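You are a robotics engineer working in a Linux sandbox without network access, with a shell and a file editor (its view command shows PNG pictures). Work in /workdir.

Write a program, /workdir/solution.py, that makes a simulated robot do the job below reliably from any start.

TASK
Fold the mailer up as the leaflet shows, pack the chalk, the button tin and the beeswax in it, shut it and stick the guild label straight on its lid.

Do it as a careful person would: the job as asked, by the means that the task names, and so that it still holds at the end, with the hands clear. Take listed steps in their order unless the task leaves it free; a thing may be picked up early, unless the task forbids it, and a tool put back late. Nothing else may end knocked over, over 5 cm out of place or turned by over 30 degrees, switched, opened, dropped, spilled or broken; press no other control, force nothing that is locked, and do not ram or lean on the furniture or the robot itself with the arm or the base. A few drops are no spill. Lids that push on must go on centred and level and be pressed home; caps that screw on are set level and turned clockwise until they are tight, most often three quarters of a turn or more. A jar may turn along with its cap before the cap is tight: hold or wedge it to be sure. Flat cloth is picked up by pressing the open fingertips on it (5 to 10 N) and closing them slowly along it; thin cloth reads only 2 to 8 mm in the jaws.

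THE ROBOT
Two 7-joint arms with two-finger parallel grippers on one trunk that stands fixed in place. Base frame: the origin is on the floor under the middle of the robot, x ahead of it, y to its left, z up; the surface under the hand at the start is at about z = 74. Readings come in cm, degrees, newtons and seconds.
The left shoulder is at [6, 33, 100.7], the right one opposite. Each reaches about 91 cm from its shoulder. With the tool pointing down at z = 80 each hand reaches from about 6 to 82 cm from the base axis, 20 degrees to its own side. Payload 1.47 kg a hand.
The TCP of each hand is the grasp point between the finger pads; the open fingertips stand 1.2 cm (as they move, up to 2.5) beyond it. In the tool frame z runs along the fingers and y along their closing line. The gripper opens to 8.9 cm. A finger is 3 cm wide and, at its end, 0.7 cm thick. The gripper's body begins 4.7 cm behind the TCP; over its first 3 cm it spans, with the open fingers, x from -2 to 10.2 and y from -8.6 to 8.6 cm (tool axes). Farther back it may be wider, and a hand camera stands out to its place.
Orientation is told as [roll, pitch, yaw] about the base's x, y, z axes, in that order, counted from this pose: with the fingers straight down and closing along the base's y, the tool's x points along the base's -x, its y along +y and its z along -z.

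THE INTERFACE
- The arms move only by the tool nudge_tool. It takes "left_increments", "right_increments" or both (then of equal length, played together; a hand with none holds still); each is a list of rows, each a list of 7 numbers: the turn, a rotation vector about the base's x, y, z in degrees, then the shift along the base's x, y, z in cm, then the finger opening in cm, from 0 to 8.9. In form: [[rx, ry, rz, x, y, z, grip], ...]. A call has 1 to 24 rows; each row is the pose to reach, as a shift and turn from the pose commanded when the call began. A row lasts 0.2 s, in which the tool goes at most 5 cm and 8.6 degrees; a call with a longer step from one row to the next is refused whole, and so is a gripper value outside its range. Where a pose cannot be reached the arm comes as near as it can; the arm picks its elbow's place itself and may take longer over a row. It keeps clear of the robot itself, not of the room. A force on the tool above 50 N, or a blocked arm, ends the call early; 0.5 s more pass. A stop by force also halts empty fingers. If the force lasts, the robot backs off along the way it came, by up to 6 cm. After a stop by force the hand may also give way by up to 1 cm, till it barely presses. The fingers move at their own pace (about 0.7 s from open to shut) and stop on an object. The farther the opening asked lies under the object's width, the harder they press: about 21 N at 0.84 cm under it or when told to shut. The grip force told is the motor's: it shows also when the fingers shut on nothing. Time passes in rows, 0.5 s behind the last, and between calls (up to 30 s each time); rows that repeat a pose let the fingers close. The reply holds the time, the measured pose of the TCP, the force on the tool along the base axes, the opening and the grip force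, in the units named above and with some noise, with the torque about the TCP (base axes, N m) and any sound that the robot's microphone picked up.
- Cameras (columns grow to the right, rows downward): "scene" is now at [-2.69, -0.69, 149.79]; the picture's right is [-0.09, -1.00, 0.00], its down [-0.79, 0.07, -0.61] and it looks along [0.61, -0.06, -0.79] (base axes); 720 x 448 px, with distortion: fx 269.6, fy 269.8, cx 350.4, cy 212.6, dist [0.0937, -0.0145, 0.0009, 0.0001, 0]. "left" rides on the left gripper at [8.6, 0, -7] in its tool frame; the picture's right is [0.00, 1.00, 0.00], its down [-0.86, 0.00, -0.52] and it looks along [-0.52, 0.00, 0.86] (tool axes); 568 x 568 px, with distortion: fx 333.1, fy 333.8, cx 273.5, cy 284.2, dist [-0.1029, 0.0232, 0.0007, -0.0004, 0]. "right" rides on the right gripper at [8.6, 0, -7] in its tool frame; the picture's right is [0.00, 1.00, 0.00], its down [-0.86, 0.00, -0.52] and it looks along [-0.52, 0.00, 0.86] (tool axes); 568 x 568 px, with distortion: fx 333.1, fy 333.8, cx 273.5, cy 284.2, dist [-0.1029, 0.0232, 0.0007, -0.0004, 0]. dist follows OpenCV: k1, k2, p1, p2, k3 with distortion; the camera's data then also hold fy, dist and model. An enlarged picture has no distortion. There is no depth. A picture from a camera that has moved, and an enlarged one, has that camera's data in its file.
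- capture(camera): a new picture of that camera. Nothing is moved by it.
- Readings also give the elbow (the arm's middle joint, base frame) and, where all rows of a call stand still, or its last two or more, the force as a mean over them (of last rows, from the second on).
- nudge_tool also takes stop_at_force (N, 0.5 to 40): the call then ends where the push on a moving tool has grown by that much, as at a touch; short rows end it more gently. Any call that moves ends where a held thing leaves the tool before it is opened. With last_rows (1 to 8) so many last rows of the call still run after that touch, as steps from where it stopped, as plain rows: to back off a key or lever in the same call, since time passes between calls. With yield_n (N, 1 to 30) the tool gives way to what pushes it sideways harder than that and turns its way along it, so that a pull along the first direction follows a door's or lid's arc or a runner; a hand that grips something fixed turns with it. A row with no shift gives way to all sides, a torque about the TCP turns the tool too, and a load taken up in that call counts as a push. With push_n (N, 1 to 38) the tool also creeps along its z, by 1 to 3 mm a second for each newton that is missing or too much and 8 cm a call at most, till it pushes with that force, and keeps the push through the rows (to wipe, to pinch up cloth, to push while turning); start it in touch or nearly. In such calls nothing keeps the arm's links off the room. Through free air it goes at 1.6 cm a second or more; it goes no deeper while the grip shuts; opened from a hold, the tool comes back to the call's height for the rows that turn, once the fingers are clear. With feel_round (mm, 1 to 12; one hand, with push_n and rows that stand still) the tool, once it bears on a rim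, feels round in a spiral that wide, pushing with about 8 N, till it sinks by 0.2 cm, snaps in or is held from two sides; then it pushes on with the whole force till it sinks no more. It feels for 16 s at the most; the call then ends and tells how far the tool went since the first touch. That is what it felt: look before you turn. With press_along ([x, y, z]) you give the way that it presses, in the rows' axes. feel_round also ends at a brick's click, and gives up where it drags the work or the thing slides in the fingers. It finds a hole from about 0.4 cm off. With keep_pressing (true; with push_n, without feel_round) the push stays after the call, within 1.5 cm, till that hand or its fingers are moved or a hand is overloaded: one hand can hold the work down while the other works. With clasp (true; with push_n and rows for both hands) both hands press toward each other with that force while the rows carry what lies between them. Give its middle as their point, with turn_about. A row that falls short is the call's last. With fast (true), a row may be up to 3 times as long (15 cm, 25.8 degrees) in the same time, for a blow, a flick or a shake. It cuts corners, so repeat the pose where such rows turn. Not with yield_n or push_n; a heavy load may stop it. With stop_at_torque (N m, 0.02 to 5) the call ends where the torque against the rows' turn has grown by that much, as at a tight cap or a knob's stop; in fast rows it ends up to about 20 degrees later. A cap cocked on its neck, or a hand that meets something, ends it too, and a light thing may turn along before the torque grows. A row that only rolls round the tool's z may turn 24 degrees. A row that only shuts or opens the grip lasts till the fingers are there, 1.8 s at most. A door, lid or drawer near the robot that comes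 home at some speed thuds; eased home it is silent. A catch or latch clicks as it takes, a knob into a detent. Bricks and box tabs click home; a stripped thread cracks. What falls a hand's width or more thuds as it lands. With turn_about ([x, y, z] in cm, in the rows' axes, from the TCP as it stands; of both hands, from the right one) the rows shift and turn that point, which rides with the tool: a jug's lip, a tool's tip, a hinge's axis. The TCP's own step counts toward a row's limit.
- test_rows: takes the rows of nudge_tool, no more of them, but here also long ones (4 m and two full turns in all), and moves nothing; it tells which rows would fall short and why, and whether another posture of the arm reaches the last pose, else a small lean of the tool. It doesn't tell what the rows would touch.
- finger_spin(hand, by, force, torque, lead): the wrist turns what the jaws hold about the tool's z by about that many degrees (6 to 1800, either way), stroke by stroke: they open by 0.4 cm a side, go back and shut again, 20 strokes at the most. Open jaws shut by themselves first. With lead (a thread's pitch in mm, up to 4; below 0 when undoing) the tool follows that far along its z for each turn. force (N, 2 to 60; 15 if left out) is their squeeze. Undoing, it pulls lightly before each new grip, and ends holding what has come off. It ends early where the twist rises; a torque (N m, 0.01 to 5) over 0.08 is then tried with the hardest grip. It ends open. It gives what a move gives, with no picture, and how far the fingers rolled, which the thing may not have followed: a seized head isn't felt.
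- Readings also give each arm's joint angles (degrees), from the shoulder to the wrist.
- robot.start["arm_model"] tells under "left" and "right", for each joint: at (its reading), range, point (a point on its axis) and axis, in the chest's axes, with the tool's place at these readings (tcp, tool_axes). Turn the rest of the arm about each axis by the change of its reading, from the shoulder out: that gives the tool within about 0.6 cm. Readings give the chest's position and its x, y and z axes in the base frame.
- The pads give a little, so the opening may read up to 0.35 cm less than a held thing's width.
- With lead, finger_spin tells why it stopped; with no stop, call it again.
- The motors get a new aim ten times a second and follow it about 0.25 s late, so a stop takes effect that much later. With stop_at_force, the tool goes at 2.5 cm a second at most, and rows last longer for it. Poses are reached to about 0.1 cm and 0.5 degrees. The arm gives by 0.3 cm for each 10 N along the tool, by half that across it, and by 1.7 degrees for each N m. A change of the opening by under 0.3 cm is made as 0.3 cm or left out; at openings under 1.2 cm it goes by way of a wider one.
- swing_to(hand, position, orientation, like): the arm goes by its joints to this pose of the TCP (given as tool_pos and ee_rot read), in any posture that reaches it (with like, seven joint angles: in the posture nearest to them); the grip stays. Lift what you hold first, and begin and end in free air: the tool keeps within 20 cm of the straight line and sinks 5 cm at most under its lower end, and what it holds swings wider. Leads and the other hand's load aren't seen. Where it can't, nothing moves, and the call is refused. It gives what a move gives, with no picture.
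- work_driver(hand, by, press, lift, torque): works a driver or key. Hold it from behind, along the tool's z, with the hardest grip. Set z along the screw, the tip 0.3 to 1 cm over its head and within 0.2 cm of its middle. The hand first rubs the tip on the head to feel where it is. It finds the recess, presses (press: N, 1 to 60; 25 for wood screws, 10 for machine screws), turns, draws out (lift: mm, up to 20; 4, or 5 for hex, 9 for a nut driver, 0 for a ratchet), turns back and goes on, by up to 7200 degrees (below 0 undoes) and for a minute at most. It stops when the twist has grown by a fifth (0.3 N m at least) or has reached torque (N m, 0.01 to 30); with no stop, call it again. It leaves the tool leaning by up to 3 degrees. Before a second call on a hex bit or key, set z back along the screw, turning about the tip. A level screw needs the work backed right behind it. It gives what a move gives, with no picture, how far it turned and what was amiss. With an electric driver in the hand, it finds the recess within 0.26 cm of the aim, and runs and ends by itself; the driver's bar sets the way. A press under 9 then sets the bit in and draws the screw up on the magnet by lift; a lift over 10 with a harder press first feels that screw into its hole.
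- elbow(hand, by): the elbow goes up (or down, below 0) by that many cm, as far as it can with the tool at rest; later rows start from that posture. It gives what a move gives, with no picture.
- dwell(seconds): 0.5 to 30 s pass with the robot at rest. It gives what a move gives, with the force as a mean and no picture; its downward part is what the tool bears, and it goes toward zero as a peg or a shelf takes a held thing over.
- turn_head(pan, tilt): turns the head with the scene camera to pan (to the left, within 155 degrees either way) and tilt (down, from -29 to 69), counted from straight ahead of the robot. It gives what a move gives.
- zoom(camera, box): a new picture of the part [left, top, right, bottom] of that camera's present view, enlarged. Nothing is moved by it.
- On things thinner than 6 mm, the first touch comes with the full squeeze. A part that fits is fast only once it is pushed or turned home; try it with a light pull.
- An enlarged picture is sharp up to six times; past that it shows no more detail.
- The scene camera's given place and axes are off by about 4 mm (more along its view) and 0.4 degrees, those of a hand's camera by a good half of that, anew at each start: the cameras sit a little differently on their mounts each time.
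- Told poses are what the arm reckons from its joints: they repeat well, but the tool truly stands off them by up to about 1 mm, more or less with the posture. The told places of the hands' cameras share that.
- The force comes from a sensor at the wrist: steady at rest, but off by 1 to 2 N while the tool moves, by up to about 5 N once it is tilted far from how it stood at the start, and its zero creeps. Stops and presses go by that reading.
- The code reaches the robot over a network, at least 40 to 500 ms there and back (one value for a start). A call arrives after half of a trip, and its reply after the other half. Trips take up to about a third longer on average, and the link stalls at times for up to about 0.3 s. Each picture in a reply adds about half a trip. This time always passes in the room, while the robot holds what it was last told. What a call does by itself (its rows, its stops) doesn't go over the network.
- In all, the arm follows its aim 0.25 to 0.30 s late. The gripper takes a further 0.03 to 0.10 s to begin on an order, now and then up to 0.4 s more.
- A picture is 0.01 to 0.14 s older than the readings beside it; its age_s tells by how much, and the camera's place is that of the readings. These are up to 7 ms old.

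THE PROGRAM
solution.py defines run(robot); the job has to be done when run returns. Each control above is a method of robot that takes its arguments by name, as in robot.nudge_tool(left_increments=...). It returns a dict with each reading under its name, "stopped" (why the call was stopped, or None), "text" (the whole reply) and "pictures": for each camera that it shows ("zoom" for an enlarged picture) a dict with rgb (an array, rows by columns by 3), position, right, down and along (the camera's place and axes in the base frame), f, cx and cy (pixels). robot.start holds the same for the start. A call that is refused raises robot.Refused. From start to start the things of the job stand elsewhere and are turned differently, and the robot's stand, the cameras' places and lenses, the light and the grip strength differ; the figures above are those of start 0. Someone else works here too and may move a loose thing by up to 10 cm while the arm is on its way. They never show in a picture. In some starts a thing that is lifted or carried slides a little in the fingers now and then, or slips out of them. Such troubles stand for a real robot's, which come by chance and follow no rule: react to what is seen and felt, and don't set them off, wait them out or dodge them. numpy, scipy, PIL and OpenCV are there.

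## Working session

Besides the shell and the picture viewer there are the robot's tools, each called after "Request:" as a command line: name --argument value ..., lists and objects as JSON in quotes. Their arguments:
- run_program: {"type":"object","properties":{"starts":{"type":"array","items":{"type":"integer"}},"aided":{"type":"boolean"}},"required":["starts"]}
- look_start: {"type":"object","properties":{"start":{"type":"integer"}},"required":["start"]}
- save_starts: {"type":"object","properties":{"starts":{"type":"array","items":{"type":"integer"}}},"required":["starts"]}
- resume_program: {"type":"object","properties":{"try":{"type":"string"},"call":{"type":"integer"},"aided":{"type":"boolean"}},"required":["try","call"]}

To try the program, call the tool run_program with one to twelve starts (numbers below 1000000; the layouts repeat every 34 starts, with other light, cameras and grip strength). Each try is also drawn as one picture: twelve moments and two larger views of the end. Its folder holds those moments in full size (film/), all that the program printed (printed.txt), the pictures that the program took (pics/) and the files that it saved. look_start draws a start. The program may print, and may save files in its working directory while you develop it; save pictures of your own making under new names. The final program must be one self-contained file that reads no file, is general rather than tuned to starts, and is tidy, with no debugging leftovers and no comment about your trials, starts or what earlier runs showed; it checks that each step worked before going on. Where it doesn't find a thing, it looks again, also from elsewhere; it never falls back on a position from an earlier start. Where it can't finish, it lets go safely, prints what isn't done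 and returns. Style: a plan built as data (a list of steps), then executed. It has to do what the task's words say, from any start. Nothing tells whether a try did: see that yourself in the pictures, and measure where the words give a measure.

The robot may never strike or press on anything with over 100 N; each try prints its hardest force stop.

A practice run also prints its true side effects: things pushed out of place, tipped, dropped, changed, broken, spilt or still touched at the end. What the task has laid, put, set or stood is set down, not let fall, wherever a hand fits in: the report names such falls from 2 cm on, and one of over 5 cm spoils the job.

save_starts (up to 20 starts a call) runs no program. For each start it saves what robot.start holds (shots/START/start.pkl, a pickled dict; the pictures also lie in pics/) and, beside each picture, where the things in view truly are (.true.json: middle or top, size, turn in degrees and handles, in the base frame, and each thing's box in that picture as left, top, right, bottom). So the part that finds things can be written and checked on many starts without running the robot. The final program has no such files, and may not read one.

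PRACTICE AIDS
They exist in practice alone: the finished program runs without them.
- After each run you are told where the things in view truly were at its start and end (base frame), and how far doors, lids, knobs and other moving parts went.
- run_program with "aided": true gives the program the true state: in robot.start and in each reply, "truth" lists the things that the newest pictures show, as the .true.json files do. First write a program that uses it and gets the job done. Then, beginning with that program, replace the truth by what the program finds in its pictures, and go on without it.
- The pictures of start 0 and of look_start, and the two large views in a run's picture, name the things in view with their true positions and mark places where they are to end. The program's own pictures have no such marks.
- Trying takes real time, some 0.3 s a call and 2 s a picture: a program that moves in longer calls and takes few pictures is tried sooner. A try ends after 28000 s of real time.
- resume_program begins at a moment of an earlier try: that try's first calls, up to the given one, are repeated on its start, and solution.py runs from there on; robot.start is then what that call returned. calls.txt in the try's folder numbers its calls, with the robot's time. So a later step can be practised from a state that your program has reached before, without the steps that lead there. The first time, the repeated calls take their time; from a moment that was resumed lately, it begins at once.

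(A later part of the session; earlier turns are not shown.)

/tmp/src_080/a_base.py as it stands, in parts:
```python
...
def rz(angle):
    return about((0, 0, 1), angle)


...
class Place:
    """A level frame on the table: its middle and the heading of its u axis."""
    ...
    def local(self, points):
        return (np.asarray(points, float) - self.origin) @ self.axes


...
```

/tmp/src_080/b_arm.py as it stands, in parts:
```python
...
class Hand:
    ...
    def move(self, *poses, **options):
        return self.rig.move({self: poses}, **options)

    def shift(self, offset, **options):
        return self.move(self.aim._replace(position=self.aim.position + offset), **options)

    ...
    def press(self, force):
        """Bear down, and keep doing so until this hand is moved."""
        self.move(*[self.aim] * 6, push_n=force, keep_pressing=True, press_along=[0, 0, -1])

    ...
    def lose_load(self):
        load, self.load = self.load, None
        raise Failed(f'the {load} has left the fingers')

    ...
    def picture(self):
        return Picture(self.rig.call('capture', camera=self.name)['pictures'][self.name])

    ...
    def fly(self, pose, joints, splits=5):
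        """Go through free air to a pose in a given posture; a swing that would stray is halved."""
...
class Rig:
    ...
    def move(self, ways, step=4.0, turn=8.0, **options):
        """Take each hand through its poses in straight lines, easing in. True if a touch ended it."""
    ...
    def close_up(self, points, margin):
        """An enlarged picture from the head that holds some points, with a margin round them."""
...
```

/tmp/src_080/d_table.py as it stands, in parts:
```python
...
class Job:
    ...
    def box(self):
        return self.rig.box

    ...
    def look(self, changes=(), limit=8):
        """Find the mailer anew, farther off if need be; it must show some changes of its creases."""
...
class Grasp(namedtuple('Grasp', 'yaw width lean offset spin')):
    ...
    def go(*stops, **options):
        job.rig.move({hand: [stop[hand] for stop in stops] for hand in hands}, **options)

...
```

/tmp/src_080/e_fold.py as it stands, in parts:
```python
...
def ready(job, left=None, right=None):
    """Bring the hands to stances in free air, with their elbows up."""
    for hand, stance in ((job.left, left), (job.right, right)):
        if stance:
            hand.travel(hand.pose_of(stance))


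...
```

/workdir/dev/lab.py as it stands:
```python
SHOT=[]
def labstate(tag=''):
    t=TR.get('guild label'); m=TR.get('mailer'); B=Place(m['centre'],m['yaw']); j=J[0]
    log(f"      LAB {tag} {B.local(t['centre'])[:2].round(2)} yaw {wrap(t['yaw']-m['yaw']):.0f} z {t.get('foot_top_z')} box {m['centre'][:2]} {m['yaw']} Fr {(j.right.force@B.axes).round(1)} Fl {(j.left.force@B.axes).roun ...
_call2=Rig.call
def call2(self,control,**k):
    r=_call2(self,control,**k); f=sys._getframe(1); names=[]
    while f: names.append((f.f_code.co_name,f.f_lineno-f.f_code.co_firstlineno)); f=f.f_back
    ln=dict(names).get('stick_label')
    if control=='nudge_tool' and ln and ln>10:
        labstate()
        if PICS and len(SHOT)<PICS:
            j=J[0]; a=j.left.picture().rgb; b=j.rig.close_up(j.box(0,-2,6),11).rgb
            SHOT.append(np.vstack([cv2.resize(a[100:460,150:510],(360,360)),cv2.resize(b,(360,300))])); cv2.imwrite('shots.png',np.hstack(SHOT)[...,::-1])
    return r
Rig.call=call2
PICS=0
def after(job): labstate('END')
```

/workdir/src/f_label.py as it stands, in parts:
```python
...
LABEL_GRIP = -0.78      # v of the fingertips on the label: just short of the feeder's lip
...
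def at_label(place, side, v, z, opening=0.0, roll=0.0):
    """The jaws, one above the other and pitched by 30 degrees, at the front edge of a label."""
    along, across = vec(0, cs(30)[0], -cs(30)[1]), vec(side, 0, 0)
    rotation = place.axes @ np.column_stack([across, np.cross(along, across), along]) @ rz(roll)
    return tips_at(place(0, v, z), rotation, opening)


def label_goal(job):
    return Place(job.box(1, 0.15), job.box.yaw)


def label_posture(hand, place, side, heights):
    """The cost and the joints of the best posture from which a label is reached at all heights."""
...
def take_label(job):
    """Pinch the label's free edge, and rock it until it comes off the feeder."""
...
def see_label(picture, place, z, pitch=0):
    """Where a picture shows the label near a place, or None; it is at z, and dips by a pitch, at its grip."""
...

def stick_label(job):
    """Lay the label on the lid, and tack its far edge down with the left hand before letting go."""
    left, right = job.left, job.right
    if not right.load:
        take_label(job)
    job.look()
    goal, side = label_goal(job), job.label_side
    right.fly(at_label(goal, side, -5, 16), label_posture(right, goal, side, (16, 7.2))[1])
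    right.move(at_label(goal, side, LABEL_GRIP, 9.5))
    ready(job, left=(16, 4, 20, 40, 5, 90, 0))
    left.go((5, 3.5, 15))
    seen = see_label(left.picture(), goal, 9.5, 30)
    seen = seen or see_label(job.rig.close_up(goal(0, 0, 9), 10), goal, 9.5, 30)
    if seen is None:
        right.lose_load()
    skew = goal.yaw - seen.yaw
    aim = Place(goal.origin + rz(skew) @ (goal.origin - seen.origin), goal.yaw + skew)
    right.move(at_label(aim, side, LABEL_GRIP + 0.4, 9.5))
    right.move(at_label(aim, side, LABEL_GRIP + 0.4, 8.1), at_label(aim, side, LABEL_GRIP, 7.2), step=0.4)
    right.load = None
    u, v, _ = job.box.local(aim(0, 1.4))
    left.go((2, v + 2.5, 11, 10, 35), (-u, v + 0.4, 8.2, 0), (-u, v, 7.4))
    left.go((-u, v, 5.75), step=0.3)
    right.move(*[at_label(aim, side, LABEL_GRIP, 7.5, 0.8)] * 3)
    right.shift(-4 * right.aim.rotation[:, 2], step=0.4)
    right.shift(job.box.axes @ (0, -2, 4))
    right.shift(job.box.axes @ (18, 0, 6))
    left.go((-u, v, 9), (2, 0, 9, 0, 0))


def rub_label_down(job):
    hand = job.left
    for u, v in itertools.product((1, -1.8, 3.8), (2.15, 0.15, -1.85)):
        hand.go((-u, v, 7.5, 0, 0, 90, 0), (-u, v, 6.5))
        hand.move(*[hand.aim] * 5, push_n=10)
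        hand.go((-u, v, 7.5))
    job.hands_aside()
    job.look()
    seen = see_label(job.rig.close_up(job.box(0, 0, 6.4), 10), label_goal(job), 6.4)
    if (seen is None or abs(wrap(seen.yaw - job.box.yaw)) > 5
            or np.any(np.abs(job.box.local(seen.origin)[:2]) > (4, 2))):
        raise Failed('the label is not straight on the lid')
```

```bash
cd /workdir && cat dev/sub.py && python3 - <<'EOF'
import sys; sys.path.insert(0,'dev')
from sub import sub
s=open('src/f_label.py').read()
a=s.index("def stick_label(job):"); b=s.index("def rub_label_down(job):")
new='''def peel_finger_off(job, place, side):
    """The left hand holds the label down, while the right rocks its lower finger off the glue."""
    left, right = job.left, job.right
    u, v, _ = job.box.local(place(0, 1.5))
    left.go((2, v + 2.5, 11, 10, 30), (-u, v + 0.4, 8.2, 0), (-u, v, 6.9))
    left.press(20)
    right.move(*[at_label(place, side, LABEL_GRIP + 0.25, 7.6, 1)] * 3)
    for back, z, roll in ((-0.25, 7.7, 4), (-0.2, 7.8, 8), (-0.15, 7.7, 0), (-0.1, 7.85, -8), (-0.05, 7.7, 0),
                          (1.2, 8.4, 0), (3.4, 9.7, 0)):
        try:
            right.move(at_label(place, side, LABEL_GRIP - back, z, 1, roll), step=0.4, turn=2)
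        except Failed:
            left.go((-u, v, 6.9))
            left.press(20)
    right.move(at_label(place, side, -2.2, 9.7), at_label(place, side, -1, 8.5), step=1)
    right.move(at_label(place, side, -1, 6.9), step=0.3)
    right.move(at_label(place, side, -1, 8), at_label(place, side, -6, 13), step=1.5)
    right.shift(job.box.axes @ (18, 0, 6))
    left.shift((0, 0, 2.5), step=0.5)
    left.go((2, 0, 9, 0, 0))


def stick_label(job):
    """See how the label sits in the jaws, and lay it square on the lid."""
    left, right = job.left, job.right
    if not right.load:
        take_label(job)
    job.look()
    goal, side = label_goal(job), job.label_side
    right.fly(at_label(goal, side, -5, 16), label_posture(right, goal, side, (16, 7.2))[1])
    right.move(at_label(goal, side, LABEL_GRIP, 9.5))
    ready(job, left=(16, 4, 20, 40, 5, 90, 0))
    left.go((5, 3.5, 15))
    seen = see_label(left.picture(), goal, 9.5, 30)
    seen = seen or see_label(job.rig.close_up(goal(0, 0, 9), 10), goal, 9.5, 30)
    if seen is None:
        right.lose_load()
    skew = goal.yaw - seen.yaw
    aim = Place(goal.origin + rz(skew) @ (goal.origin - seen.origin), goal.yaw + skew)
    right.move(at_label(aim, side, LABEL_GRIP + 0.4, 9.5))
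    right.move(at_label(aim, side, LABEL_GRIP + 0.4, 8.1), at_label(aim, side, LABEL_GRIP, 7.2), step=0.4)
    right.load = None
    peel_finger_off(job, aim, side)


'''
open('src/f_label.py','w').write(s[:a]+new+s[b:])
EOF
grep -n "label" src/c_pic.py | head; grep -n "FINGER_PARTS" -A3 src/d_table.py | head -20; cat dev/wrap.py
```

```text
def sub(p,*pairs):
    p='/workdir/src/'+p; s=open(p).read()
    for a,b in pairs:
        if isinstance(a,tuple): i=s.index(a[0]); a=s[i:s.index(a[1],i)] if a[1] else s[i:]
        assert a in s,a
        s=s.replace(a,b)
    open(p,'w').write(s)
80:    'label': Shape(oblong(8.5, 6), 7.57, 7.6, range(-160, -19, 5), 360),
130:        """The pixels of a colour; 'label' stands for white paper."""
131:        if colour == 'label':
220:    """Where a picture shows one of the items or the label; None if it does not."""
230:    other = ~own if name == 'label' else (picture.mask('wood') | picture.mask('card')) & ~own
246:    parts, _ = ndimage.label(mask)


# ======== dev wrapper
import pickle, os, re, sys, time, traceback
TR={}; FRESH={}; NCALL=[0]; LOG=open('log.txt','a',buffering=1); J=[None]; NP=[0]
def log(*a): print(*a,file=LOG)
def ang(): return ' '.join(f"{''.join(w[0] for w in k.split()[1:]) if len(k.split())>2 else k.split()[1]}={t['now']:.0f}" for k,t in sorted(FRESH.items()) if abs(t.get('now',0))>=1.5)
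def variant(n):
    m=re.search(r'start(\d+)',os.getcwd()); return (int(m.group(1))//34)%n if m else 0
_call=Rig.call
def call(self,control,**k):
    f=sys._getframe(1); st=[]
    while f:
        if f.f_code.co_name not in ('call','play','move','go','<lambda>','swing','shift','attempt','run','<module>','grip','_look','look','<dictcomp>','<listcomp>','fly','travel','press','dwell','ready','pinch') and f.f_code.co_filename==call.__code__.co_filename: st.append(f'{f.f_code.co_name}:{f.f_lineno-f.f_code.co_firstlineno}')
        f=f.f_back
    try: r=_call(self,control,**k)
    except self.robot.Refused as e: log('  REFUSED',control,*st[:2],str(e)[:150]); raise
    NCALL[0]+=1
    for t in r.get('truth',[]):
        o=TR.get(t['name'])
        if o and t['name'] in ('mailer','label feeder',*ITEMS) and norm(vec(*o['centre'])-t['centre'])>1.5: log('  MOVED',t['name'],o['centre'],o['yaw'],'>',t['centre'],t['yaw'])
    if 'truth' in r: FRESH.clear(); FRESH.update({t['name']:t for t in r['truth']}); TR.update(FRESH)
    if control in('nudge_tool','swing_to','dwell'):
        hs=[h for h in (self.left,self.right) if h.name+'_increments' in k or k.get('hand')==h.name or control=='dwell']; B=self.box or Place((0,0),0); s=''
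        for h in hs:
            p=B.local(h.tips()); F=h.force@B.axes; s+=f" {h.name[0]}({h.side*p[0]:.2f},{p[1]:.2f},{p[2]:.2f}) F({h.side*F[0]:.0f},{F[1]:.0f},{F[2]:.0f}) w{h.width:.2f}"
            t=TR.get('guild label')
            if st and st[0].startswith(('feel_lip','take_label')) and t:
                if 'lab' not in TR: TR['lab']=dict(t)
                L=Place(TR['lab']['centre'],TR['lab']['yaw']); s=f" L{L.local(h.tips()).round(2)} F{(h.force@L.axes).round(1)} w{h.width:.2f} lab{L.local(t['centre']).round(1)} {t['yaw']-L.yaw:.0f}"
            m=h.linkage.margins(h.joints)
            if m.min()<8: s+=f' J{m.argmin()+1}!{m.min():.0f}'
        ex=[l[:140] for l in r['text'].split('\n') if l and not l.startswith(('clock','left_','right_','chest','head pan','left joints allow','right joints allow')) and 'stops so far' not in l]
        log(f"{NCALL[0]} t{r['clock']:.0f}",control[:2],st[0] if st else '',s,ang(),*(['>>']+ex if ex else []))
    return r
Rig.call=call
_init=Picture.__init__
def init(self,data,e=0):
    _init(self,data,e); NP[0]+=1; self.n=NP[0]; f=sys._getframe(2).f_code.co_name
    if SAVE: pickle.dump(dict(rgb=cv2.imencode('.png',self.rgb)[1],eye=self.eye,axes=self.axes,focus=self.focus,centre=self.centre,distortion=self.distortion,extra=dict(truth=dict(TR),creases=dict(J[0].creases),box=J[0].box and (J[0].box.origin,J[0].box.yaw))),open(f'p{NCALL[0]:03d}_{f}.pkl','wb'))
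Picture.__init__=init
def terr(n,p,per=360):
    t=TR.get({'label':'guild label'}.get(n,n))
    if p is None or not t: return f'{n}: {p and p.origin[:2].round(1)}'
    return f"{n}: err {(p.origin[:2]-t['centre'][:2]).round(2)} {wrap(p.yaw-t['yaw'],per):.1f}"
_ft=find_thing
def find_thing(pic,name,within=1):
    p=_ft(pic,name,within); log('  see',terr(name,p,{'chalk':180,'beeswax':60,'button tin':1e-6}.get(name,360))); return p
_fm=fit_mailer
def fit_mailer(pic,place,angles,free=(),stride=1):
    r=_fm(pic,place,angles,free,stride); log('  see',terr('mailer',r[0]),r[0].origin[:2].round(2),round(r[0].yaw,1),{k:round(v) for k,v in r[1].items()},'misfit',round(r[2],1),'|',ang()); return r
_fe=finger_error
def finger_error(*a):
    e=_fe(*a); log('  fingers',e.round(2)); return e
_sl=see_label
def see_label(*a):
    p=_sl(*a)
    if p is None: log('  see held None'); return p
    log('  see held',terr('label',p),TR.get('guild label',{}).get('foot_top_z'),'box yaw',round(J[0].box.yaw,1),'label',round(p.yaw,1),J[0].box.local(p.origin).round(2)); return p
_lg=let_go
def let_go(job,hand):
    log('  !! TROUBLE',str(sys.exc_info()[1])[:100]); _lg(job,hand)
SAVE=True; RESUME=None; STOP=None
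def run(robot):
    first=0
    if RESUME:
        job,first,NCALL[0]=load(RESUME); job.rig.robot=robot
    else: job=Job(robot)
    J[0]=job
    for index,step in list(enumerate(PLAN))[first:STOP]:
        dump(job,index); log('==',index,step.what,'call',NCALL[0])
        if not attempt(job,step): print('FAILED at',index,step.what,'call',NCALL[0]); break
    else: dump(job,index+1); print('done; call',NCALL[0])
    after(job)
def after(job): pass
class P(pickle.Pickler):
    def persistent_id(s,o):
        if isinstance(o,type) and globals().get(o.__name__) is o and o.__name__!='Rotation': return o.__name__
        if o is J[0].rig.robot: return 'robot'
class U(pickle.Unpickler):
    def persistent_load(s,i): return globals().get(i)
def dump(job,index):
    job.rig.reply={k:v for k,v in job.rig.reply.items() if k!='pictures'}
    P(open(f'state{index}.pkl','wb')).dump((job,index,NCALL[0]))
def load(f): return U(open(f,'rb')).load()
```

```bash
cd /workdir && sed -i "s/ln=dict(names).get('stick_label')/ln=dict(names).get('stick_label'); ln=99 if 'peel_finger_off' in dict(names) else ln/" dev/lab.py && dev/dryall 16 19 "range(0,34,3)" >/dev/null 2>&1; tail -15 /tmp/dry.txt | cut -c1-200; dev/mk dev/lab.py 'STOP=19' 'RESUME="/workdir/runs/080_start148/state17.pkl"'
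```

```text
   peel_finger_off:116 hh(1.4, 'back', 'pad')
   peel_finger_off:120 hh(1.7, 'back', 'pad')
   peel_finger_off:121 hh(1.5, 'back', 'pad')
   peel_finger_off:122 hh(1.5, 'back', 'pad')
33 bench [46  2] t 125 calls 82
   peel_finger_off:110 hh(1.4, 'back', 'pad')
   peel_finger_off:111 hh(1.4, 'back', 'pad')
   peel_finger_off:112 hh(0.8, 'back', 'pad')
   peel_finger_off:116 hh(0.9, 'back', 'pad')
   peel_finger_off:116 hh(1.0, 'back', 'pad')
   peel_finger_off:116 hh(1.1, 'back', 'pad')
   peel_finger_off:116 hh(1.4, 'back', 'pad')
   peel_finger_off:120 hh(1.7, 'back', 'pad')
   peel_finger_off:121 hh(1.5, 'back', 'pad')
   peel_finger_off:122 hh(1.5, 'back', 'pad')
built
```

Request:
resume_program --try "runs/080_start148" --call 370 --aided true

```text
start 148: the program ran to its end; ended at 773 s after 63 calls; force stops 0; side effects: none; picture: runs/086_start148/film.png
truly, at the start (base frame, cm): mailer middle [56.9, -1.2, 74.1], turned -97.0 degrees; chalk middle [78.1, 15.3, 74.8], turned 148.0 degrees; mailer inside top [57.3, -1.2, 74.3], turned -97.0 degrees; button tin middle [74.0, 23.1, 74.8], turned 103.0 degrees; beeswax middle [56.1, 33.0, 74.8], turned 159.0 degrees; guild label middle [60.8, -34.6, 81.6], turned -83.0 degrees; mailer left inner wall middle [59.1, 17.8, 74.1], turned to -0.0 degrees (shut 90.0, open 0.0); mailer left front ear middle [50.2, 11.0, 74.1], turned to -0.0 degrees (shut 90.0, open 0.0); mailer left wall top middle [58.8, 14.5, 74.1], turned to -0.0 degrees (shut 90.0, open 0.0); mailer left outer wall middle [58.4, 11.2, 74.1], turned to -0.0 degrees (shut 90.0, open 0.0); mailer left back ear middle [66.2, 9.1, 74.1], turned to 0.0 degrees (shut 90.0, open 0.0); mailer right front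 ear middle [47.6, -11.4, 74.1], turned to -0.0 degrees (shut 90.0, open 0.0); mailer front wall middle [48.8, -0.2, 74.1], turned to 0.0 degrees (shut 90.0, open 0.0); mailer right wall top middle [55.1, -16.8, 74.1], turned to -0.0 degrees (shut 90.0, open 0.0); mailer right outer wall middle [55.5, -13.5, 74.1], turned to -0.0 degrees (shut 90.0, open 0.0); mailer right inner wall middle [54.7, -20.1, 74.1], turned to -0.0 degrees (shut 90.0, open 0.0)
truly, at the end (base frame, cm): mailer middle [48.2, 1.6, 74.1], turned -86.0 degrees; guild label middle [48.3, 0.8, 80.2], turned -89.0 degrees; label feeder middle [66.0, -34.0, 77.7], turned -83.0 degrees; mailer left wall top middle [47.6, 10.6, 80.2], turned to 93.2 degrees (shut 90.0, open 0.0); mailer left front ear middle [44.7, 10.4, 77.1], turned to 89.4 degrees (shut 90.0, open 0.0)
truly, parts that move: mailer left inner wall turns from 90 (shut) to 0 (open) degrees: -0 at the start, -0 to 86.1 on the way, 86.1 at the end; mailer left front ear turns from 90 (shut) to 0 (open) degrees: -0 at the start, -0 to 89.4 on the way, 89.4 at the end; mailer left wall top turns from 90 (shut) to 0 (open) degrees: -0 at the start, -0 to 93.3 on the way, 93.2 at the end; mailer left outer wall turns from 90 (shut) to 0 (open) degrees: -0 at the start, -0 to 89.6 on the way, 89.6 at the end; mailer left back ear turns from 90 (shut) to 0 (open) degrees: 0 at the start, 0 to 0 on the way, 0 at the end; mailer right front ear turns from 90 (shut) to 0 (open) degrees: -0 at the start, -0 to 89.4 on the way, 89.4 at the end; mailer front wall turns from 90 (shut) to 0 (open) degrees: 0 at the start, 0 to 89.3 on the way, 89.2 at the end; mailer right wall top turns from 90 (shut) to 0 (open) degrees: -0 at the start,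 -0 to 91.6 on the way, 91.5 at the end
done; call 431
```

```bash
cd /workdir && dev/lablog; grep -v LAB runs/086_start148/log.txt | tail -42 | cut -c1-150 | sed 's/ [a-z]*=-*[0-9]*//g'
```

```text
 see held label: err [ 0. -0.14] 1.1 [81.3, 84.6] box yaw -85.6 label -83.9 [1.22 0.03 0. ]
381 t695 r(0.77,-0.08,9.51) w0.05 LAB [0.84 0.54] yaw -1 z [81.3, 84.7] B[47.8, 2.0] -86.0 Fr [ 2. -2.1 -0.8] Fl [-0.7 1.6 -0.3]
382 t698 r(0.73,-0.56,7.24) w0.05 LAB [0.82 0.24] yaw 0 z [80.2, 82.4] B[47.8, 2.0] -86.0 Fr [ 2.2 -2.8 -1. ] Fl [-0.3 1.5 0. ]
383 t700 l(-0.90,1.82,6.96) w0.00 LAB [0.93 0.34] yaw -1 z [80.2, 82.4] B[47.8, 2.0] -86.0 Fr [ 2.3 -2.3 -1.2] Fl [ 1.5 -1. 0.9]
384 t702 l(-0.89,1.84,6.44) w0.00 LAB [0.83 0.34] yaw -1 z [80.2, 82.4] B[47.8, 1.9] -86.0 Fr [ 2.6 -1. -2. ] Fl [-3.5 -6. 19.2]
385 t703 r(0.78,-0.29,7.65) w1.00 LAB [0.83 0.44] yaw -1 z [80.2, 82.6] B[47.8, 1.9] -86.0 Fr [ 1.9 -1. -1.9] Fl [-2. -5.3 18.6]
386 t704 r(0.81,-0.20,7.65) w1.00 LAB [0.83 0.34] yaw -3 z [80.2, 82.9] B[47.8, 1.9] -86.0 Fr [ 2. 0.5 -2.9] Fl [-1.4 -5. 19.4]
387 t706 r(0.68,-0.36,7.86) w1.00 LAB [0.73 0.45] yaw -4 z [80.2, 82.9] B[47.8, 1.9] -86.0 Fr [ 0.4 -0.5 -2.2] Fl [-0.5 -3.3 18.6]
388 t707 r(0.64,-0.40,7.68) w1.00 LAB [0.73 0.45] yaw -4 z [80.2, 83.1] B[47.8, 1.9] -86.0 Fr [-0.6 -1.7 -1.5] Fl [-0.3 -3.6 18.6]
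389 t709 r(0.62,-0.43,7.86) w1.00 LAB [0.84 0.54] yaw -4 z [80.2, 83.0] B[47.8, 1.9] -86.0 Fr [-1.3 -1.4 -1.3] Fl [ 0.1 -3.4 18.5]
390 t710 r(0.72,-0.47,7.75) w1.00 LAB [0.84 0.54] yaw -4 z [80.2, 83.0] B[47.8, 1.9] -86.0 Fr [-0.7 -1.3 -1.3] Fl [ 0.1 -3.2 18.5]
391 t712 r(0.71,-1.72,8.47) w1.00 LAB [0.85 0.64] yaw -4 z [80.2, 82.9] B[47.8, 1.9] -86.0 Fr [ 2.1 -2.4 -1.3] Fl [-0.6 -4.1 20.4]
392 t714 r(0.65,-3.90,9.72) w1.00 LAB [0.85 0.64] yaw -4 z [80.2, 82.9] B[47.8, 1.9] -86.0 Fr [ 2.4 -2.3 -1.5] Fl [-0.4 -4. 20.6]
393 t716 r(0.72,-0.69,8.55) w0.00 LAB [0.85 0.64] yaw -4 z [80.2, 83.1] B[47.9, 1.9] -86.0 Fr [ 1.6 -2.2 -0.8] Fl [-0. -3.4 20.4]
394 t718 r(0.69,-0.79,7.20) w0.00 LAB [0.85 0.64] yaw -4 z [80.1, 83.1] B[47.9, 1.9] -86.0 Fr [ 3. -4.5 4.7] Fl [ 0.2 -2.6 19.8]
395 t720 r(0.63,-5.79,12.98) w0.00 LAB [0.85 0.64] yaw -3 z [80.2, 83.1] B[47.9, 1.9] -86.0 Fr [ 2.3 -2.1 -1. ] Fl [ 0.5 -2.6 19.5]
396 t722 r(18.65,-5.81,19.04) w0.00 LAB [0.95 0.64] yaw -3 z [80.2, 83.1] B[47.9, 1.9] -86.0 Fr [ 2.2 -2.3 -1. ] Fl [ 0.3 -2.2 19.8]
397 t724 l(-0.79,1.76,7.82) w0.00 LAB [0.81 0.04] yaw -3 z [80.2, 80.4] B[47.8, 1.9] -86.0 Fr [ 2.5 -2.4 -0.9] Fl [ 1.7 -1.5 0.2]
398 t725 l(2.05,-0.04,9.02) w0.00 LAB [0.81 0.04] yaw -3 z [80.2, 80.4] B[47.8, 1.9] -86.0 Fr [ 2.2 -2.1 -0.9] Fl [ 0.6 -0.5 0.1]
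 see held label: err [-0.3 0.04] 0.9 [80.0, 80.4] box yaw -85.5 label -88.1 [ 0.77 -0.23 0. ] LAB END [0.81 0.04] yaw -3 z [80.0, 80.4] B[48.2, 1.6] -86.0 Fr [ 0.9 0.3 -0.5] Fl [ 0.7 -0.3 0.
391 t712 nu call2:1  r(0.71,-1.72,8.47) F(2,-2,-1) w1.00
392 t714 nu call2:1  r(0.65,-3.90,9.72) F(2,-2,-2) w1.00
393 t716 nu call2:1  r(0.72,-0.69,8.55) F(2,-2,-1) w0.00
394 t718 nu call2:1  r(0.69,-0.79,7.20) F(3,-5,5) w0.00
395 t720 nu call2:1  r(0.63,-5.79,12.98) F(2,-2,-1) w0.00
396 t722 nu call2:1  r(18.65,-5.81,19.04) F(2,-2,-1) w0.00 tf
397 t724 nu call2:1  l(-0.79,1.76,7.82) F(-2,-2,0) w0.00
398 t725 nu call2:1  l(2.05,-0.04,9.02) F(-1,-1,0) w0.00
== 18 press the label down call 398
399 t726 nu call2:1  l(-1.02,2.19,6.45) F(-1,0,0) w0.00
400 t728 nu call2:1  l(-1.10,2.24,6.30) F(2,-2,10) w0.00
401 t729 nu call2:1  l(-0.96,2.01,6.81) F(-1,-0,1) w0.00
402 t730 nu call2:1  l(-1.03,0.16,6.59) F(-1,0,1) w0.00
403 t732 nu call2:1  l(-1.02,0.25,6.17) F(2,-3,10) w0.00
404 t733 nu call2:1  l(-0.98,0.03,6.97) F(-0,-0,0) w0.00
405 t734 nu call2:1  l(-0.98,-1.79,6.55) F(-1,-0,0) w0.00
406 t736 nu call2:1  l(-1.05,-1.71,6.09) F(3,-3,11) w0.00
407 t737 nu call2:1  l(-0.89,-1.94,6.92) F(-1,-0,0) w0.00
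408 t738 nu call2:1  l(1.73,2.17,6.54) F(-0,-0,1) w0.00
409 t740 nu call2:1  l(1.67,2.22,6.27) F(0,-2,9) w0.00
410 t741 nu call2:1  l(1.88,2.02,6.92) F(-0,0,0) w0.00
411 t742 nu call2:1  l(1.83,0.13,6.56) F(-1,0,0) w0.00
412 t744 nu call2:1  l(1.73,0.33,6.17) F(2,-3,11) w0.00
413 t745 nu call2:1  l(1.95,0.01,6.92) F(-1,0,0) w0.00
414 t746 nu call2:1  l(1.79,-1.91,6.58) F(-1,-0,0) w0.00
415 t748 nu call2:1  l(1.75,-1.81,6.06) F(3,-3,11) w0.00
416 t749 nu call2:1  l(1.81,-1.91,7.03) F(-0,-0,0) w0.00
417 t750 nu call2:1  l(-3.78,2.17,6.57) F(-1,-0,1) w0.00
418 t752 nu call2:1  l(-3.85,2.24,6.27) F(1,-2,10) w0.00
419 t753 nu call2:1  l(-3.75,2.05,6.88) F(-0,-0,0) w0.00
420 t754 nu call2:1  l(-3.76,0.15,6.47) F(-1,-0,0) w0.00
421 t756 nu call2:1  l(-3.85,0.20,6.17) F(2,-4,10) w0.00
422 t757 nu call2:1  l(-3.70,0.10,6.88) F(-1,0,0) w0.00
423 t758 nu call2:1  l(-3.89,-1.88,6.51) F(-1,-0,0) w0.00
424 t760 nu call2:1  l(-3.96,-1.72,6.09) F(2,-3,12) w0.00
425 t761 nu call2:1  l(-3.64,-2.00,6.82) F(-0,-0,0) w0.00
426 t763 nu call2:1  l(-3.64,-2.00,14.09) F(-1,-0,1) w0.00 tf
427 t766 sw call2:1  l(42.96,-10.57,28.53) F(-0,-0,0) w0.00 t
428 t767 nu call2:1  r(18.59,-5.75,19.01) F(3,-2,-1) w0.00 tf
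429 t772 sw call2:1  r(44.76,-17.26,28.60) F(1,0,-0) w0.00
  see mailer: err [-0.02  0.03] 0.5 [48.18  1.63] -85.5 {'lid': 90} misfit 0.0 |
  see held label: err [-0.3   0.04] 0.9 [80.0, 80.4] box yaw -85.5 label -88.1 [ 0.77 -0.23  0.  ]
```

```bash
cd /workdir && python3 - <<'EOF'
s=open('src/f_label.py').read()
a=s.index("def peel_finger_off("); b=s.index("def stick_label(job):")
new='''def peel_finger_off(job, place, side):
    """Two left fingers hold the label's far corners down, while the right hand rocks its finger off the glue."""
    left, right = job.left, job.right
    u, v, _ = job.box.local(place(0, 0.7))
    left.go((2, v + 4, 13, 5, 25, 180, 5), (-u, v + 1, 9.5, 0), (-u, v, 7.5))
    left.press(20)
    right.move(*[at_label(place, side, LABEL_GRIP + 0.25, 7.6, 1)] * 3)
    for back, z, roll in ((-0.25, 7.7, 4), (-0.2, 7.8, 8), (-0.15, 7.7, 0), (-0.1, 7.85, -8), (-0.05, 7.7, 0),
                          (1.2, 8.4, 0), (3.4, 9.7, 0)):
        try:
            right.move(at_label(place, side, LABEL_GRIP - back, z, 1, roll), step=0.4, turn=2)
        except Failed:
            left.go((-u, v, 7.5))
            left.press(20)
    right.shift(job.box.axes @ (0, -2, 4))
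    right.shift(job.box.axes @ (18, 0, 6))
    left.shift((0, 0, 2.5), step=0.5)
    left.go((2, 0, 11, 0, 0, 90, 0))


'''
s=s[:a]+new+s[b:]
open('src/f_label.py','w').write(s)
EOF
dev/dryall 16 19 "range(0,34,3)" >/dev/null 2>&1; cut -c1-160 /tmp/dry.txt | tail -50; dev/mk dev/lab.py 'STOP=19' 'RESUME="/workdir/runs/080_start148/state17.pkl"'
```

```text
   peel_finger_off:116 hh(1.7, 'pad', 'pad')
30 bench [46  3] t 118 calls 78
   peel_finger_off:110 hh(0.9, 'pad', 'pad')
   peel_finger_off:111 hh(0.9, 'pad', 'pad')
   peel_finger_off:112 hh(0.9, 'pad', 'pad')
   peel_finger_off:116 hh(0.8, 'pad', 'pad')
   peel_finger_off:116 hh(0.9, 'pad', 'pad')
   peel_finger_off:116 hh(1.7, 'pad', 'pad')
3 bench [46  2] t 115 calls 77
   peel_finger_off:110 hh(0.9, 'pad', 'pad')
   peel_finger_off:111 hh(0.9, 'pad', 'pad')
   peel_finger_off:112 hh(0.9, 'pad', 'pad')
   peel_finger_off:116 hh(0.8, 'pad', 'pad')
   peel_finger_off:116 hh(0.9, 'pad', 'pad')
   peel_finger_off:116 hh(1.7, 'pad', 'pad')
9 bench [49  2] t 121 calls 79
   peel_finger_off:110 hh(0.9, 'pad', 'pad')
   peel_finger_off:111 hh(0.9, 'pad', 'pad')
   peel_finger_off:112 hh(0.9, 'pad', 'pad')
   peel_finger_off:116 hh(0.8, 'pad', 'pad')
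   peel_finger_off:116 hh(0.9, 'pad', 'pad')
   peel_finger_off:116 hh(1.7, 'pad', 'pad')
15 bench [46  4] t 118 calls 78
   peel_finger_off:110 hh(0.9, 'pad', 'pad')
   peel_finger_off:111 hh(0.9, 'pad', 'pad')
   peel_finger_off:112 hh(0.9, 'pad', 'pad')
   peel_finger_off:116 hh(0.8, 'pad', 'pad')
   peel_finger_off:116 hh(0.9, 'pad', 'pad')
   peel_finger_off:116 hh(1.7, 'pad', 'pad')
21 bench [46  7] t 121 calls 79
   peel_finger_off:110 hh(0.9, 'pad', 'pad')
   peel_finger_off:111 hh(0.9, 'pad', 'pad')
   peel_finger_off:112 hh(0.9, 'pad', 'pad')
   peel_finger_off:116 hh(0.8, 'pad', 'pad')
   peel_finger_off:116 hh(0.9, 'pad', 'pad')
   peel_finger_off:116 hh(1.7, 'pad', 'pad')
27 bench [49  2] t 118 calls 78
   peel_finger_off:110 hh(0.9, 'pad', 'pad')
   peel_finger_off:111 hh(0.9, 'pad', 'pad')
   peel_finger_off:112 hh(0.9, 'pad', 'pad')
   peel_finger_off:116 hh(0.8, 'pad', 'pad')
   peel_finger_off:116 hh(0.9, 'pad', 'pad')
   peel_finger_off:116 hh(1.7, 'pad', 'pad')
33 bench [46  2] t 124 calls 80
   peel_finger_off:110 hh(0.9, 'pad', 'pad')
   peel_finger_off:111 hh(0.9, 'pad', 'pad')
   peel_finger_off:112 hh(0.9, 'pad', 'pad')
   peel_finger_off:116 hh(0.8, 'pad', 'pad')
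   peel_finger_off:116 hh(0.9, 'pad', 'pad')
   peel_finger_off:116 hh(1.7, 'pad', 'pad')
built
```

Request:
resume_program --try "runs/080_start148" --call 370 --aided true

```text
start 148: the program ran to its end; ended at 773 s after 62 calls; force stops 0; side effects: none; picture: runs/087_start148/film.png
truly, at the start (base frame, cm): mailer middle [56.9, -1.2, 74.1], turned -97.0 degrees; chalk middle [78.1, 15.3, 74.8], turned 148.0 degrees; mailer inside top [57.3, -1.2, 74.3], turned -97.0 degrees; button tin middle [74.0, 23.1, 74.8], turned 103.0 degrees; beeswax middle [56.1, 33.0, 74.8], turned 159.0 degrees; guild label middle [60.8, -34.6, 81.6], turned -83.0 degrees; mailer left inner wall middle [59.1, 17.8, 74.1], turned to -0.0 degrees (shut 90.0, open 0.0); mailer left front ear middle [50.2, 11.0, 74.1], turned to -0.0 degrees (shut 90.0, open 0.0); mailer left wall top middle [58.8, 14.5, 74.1], turned to -0.0 degrees (shut 90.0, open 0.0); mailer left outer wall middle [58.4, 11.2, 74.1], turned to -0.0 degrees (shut 90.0, open 0.0); mailer left back ear middle [66.2, 9.1, 74.1], turned to 0.0 degrees (shut 90.0, open 0.0); mailer right front ear middle [47.6, -11.4, 74.1], turned to -0.0 degrees (shut 90.0, open 0.0); mailer front wall middle [48.8, -0.2, 74.1], turned to 0.0 degrees (shut 90.0, open 0.0); mailer right wall top middle [55.1, -16.8, 74.1], turned to -0.0 degrees (shut 90.0, open 0.0); mailer right outer wall middle [55.5, -13.5, 74.1], turned to -0.0 degrees (shut 90.0, open 0.0); mailer right inner wall middle [54.7, -20.1, 74.1], turned to -0.0 degrees (shut 90.0, open 0.0)
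truly, at the end (base frame, cm): mailer middle [48.5, 1.5, 74.1], turned -86.0 degrees; guild label middle [48.5, 0.6, 80.2], turned -86.0 degrees; label feeder middle [66.0, -34.0, 77.7], turned -83.0 degrees; mailer left wall top middle [47.8, 10.5, 80.2], turned to 93.2 degrees (shut 90.0, open 0.0)
truly, parts that move: mailer left inner wall turns from 90 (shut) to 0 (open) degrees: -0 at the start, -0 to 86.1 on the way, 86.1 at the end; mailer left front ear turns from 90 (shut) to 0 (open) degrees: -0 at the start, -0 to 89.4 on the way, 89.4 at the end; mailer left wall top turns from 90 (shut) to 0 (open) degrees: -0 at the start, -0 to 93.3 on the way, 93.2 at the end; mailer left outer wall turns from 90 (shut) to 0 (open) degrees: -0 at the start, -0 to 89.6 on the way, 89.6 at the end; mailer left back ear turns from 90 (shut) to 0 (open) degrees: 0 at the start, 0 to 0 on the way, 0 at the end; mailer right front ear turns from 90 (shut) to 0 (open) degrees: -0 at the start, -0 to 89.4 on the way, 89.4 at the end; mailer front wall turns from 90 (shut) to 0 (open) degrees: 0 at the start, 0 to 89.3 on the way, 89.2 at the end; mailer right wall top turns from 90 (shut) to 0 (open) degrees: -0 at the start, -0 to 91.6 on the way, 91.5 at the end
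done; call 430
```

```bash
cd /workdir && dev/lablog
```

```text
 see held label: err [ 0.08 -0.06] 1.3 [81.1, 84.6] box yaw -85.6 label -83.7 [1.15 0.14 0. ]
381 t696 r(0.87,-0.24,9.48) w0.05 LAB [0.93 0.34] yaw -1 z [81.1, 84.6] B[47.8, 2.0] -86.0 Fr [ 2.2 -2.3 -1.2] Fl [-0.6 1.6 -0.2]
382 t698 r(0.79,-0.67,7.23) w0.05 LAB [0.92 0.24] yaw 0 z [80.2, 82.4] B[47.8, 2.0] -86.0 Fr [ 2.5 -2.3 -1. ] Fl [-0.7 1.4 -0.1]
383 t702 l(-0.84,0.74,7.30) w5.00 LAB [0.92 0.24] yaw -1 z [80.3, 82.4] B[47.8, 2.0] -86.0 Fr [ 2.5 -2.2 -1.1] Fl [ 1.2 -1.6 0. ]
384 t705 l(-1.09,0.99,6.95) w4.67 LAB [0.82 0.24] yaw -1 z [80.2, 82.3] B[47.8, 1.9] -86.0 Fr [ 2.2 -1.5 -1.6] Fl [-0.7 -5.2 19.5]
385 t706 r(0.86,-0.41,7.65) w1.00 LAB [0.81 0.14] yaw -1 z [80.2, 82.4] B[47.9, 1.9] -86.0 Fr [ 2.4 -2. -1.1] Fl [-0.6 -5.1 19.5]
386 t707 r(0.87,-0.40,7.70) w1.00 LAB [0.83 0.34] yaw -1 z [80.2, 82.7] B[47.9, 1.9] -86.0 Fr [ 2.6 -2.4 -1.4] Fl [-0.4 -5. 19.3]
387 t708 r(0.82,-0.45,7.83) w1.00 LAB [0.83 0.44] yaw -1 z [80.2, 83.0] B[47.9, 1.9] -86.0 Fr [ 2.3 -2. -1.3] Fl [-0.4 -4.7 19.6]
388 t710 r(0.81,-0.50,7.74) w1.00 LAB [0.82 0.24] yaw -1 z [80.2, 82.5] B[47.9, 1.9] -86.0 Fr [ 2.3 -2.2 -1.1] Fl [-0.2 -4.7 18.9]
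389 t712 r(0.86,-0.53,7.88) w1.00 LAB [0.83 0.34] yaw -1 z [80.2, 82.9] B[47.9, 1.9] -86.0 Fr [ 2.2 -2. -1.2] Fl [-0.4 -4.8 19.1]
390 t713 r(0.81,-0.58,7.68) w1.00 LAB [0.82 0.24] yaw -1 z [80.2, 82.4] B[47.9, 1.9] -86.0 Fr [ 2.4 -2.2 -1.1] Fl [-0.4 -4.9 19.6]
391 t715 r(0.79,-1.87,8.41) w1.00 LAB [0.91 0.14] yaw -1 z [80.2, 82.2] B[47.9, 1.9] -86.0 Fr [ 2.4 -2.4 -1.3] Fl [-0.1 -4.5 18.6]
392 t717 r(0.70,-4.02,9.75) w1.00 LAB [ 0.9 -0.06] yaw -1 z [80.2, 80.6] B[47.9, 1.9] -86.0 Fr [ 2.5 -2. -1.3] Fl [-0.2 -4.5 18.8]
393 t718 r(0.68,-6.07,13.66) w1.00 LAB [ 0.9 -0.06] yaw -1 z [80.2, 80.6] B[47.9, 1.9] -86.0 Fr [ 2.1 -2.1 -0.8] Fl [-0.6 -5.4 20.5]
394 t720 r(18.74,-6.12,19.69) w1.00 LAB [ 0.9 -0.06] yaw -1 z [80.2, 80.6] B[47.9, 1.9] -86.0 Fr [ 2.1 -1.9 -0.9] Fl [-0.9 -5.2 20.4]
395 t722 l(-0.87,0.87,7.92) w4.95 >> stopped in row 5 (left hand): the held thing left the tool; the commanded pose is now the measured one LAB [ 0.9 -0.06] yaw -1 z [80.0, 80.4] B[47.9, 1.9
396 t724 l(-1.13,1.00,9.41) w4.95 LAB [ 0.9 -0.06] yaw -1 z [80.0, 80.4] B[47.9, 1.9] -86.0 Fr [ 2.5 -1.9 -1.1] Fl [ 1.3 -1.2 -0.1]
397 t727 l(2.00,-0.05,11.13) w0.00 LAB [ 0.9 -0.06] yaw -1 z [80.0, 80.4] B[47.9, 1.9] -86.0 Fr [ 2.2 -2.1 -0.9] Fl [ 0.4 -0.3 0.3]
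 see held label: err [-0.32 -0.01] 0.0 [80.0, 80.4] box yaw -85.2 label -86.0 [ 0.86 -0.27 0. ] LAB END [ 0.9 -0.06] yaw 0 z [80.0, 80.4] B[48.5, 1.5] -86.0 Fr [ 0.7 -0. -0.1] Fl [ 0.9 -0.4 
```

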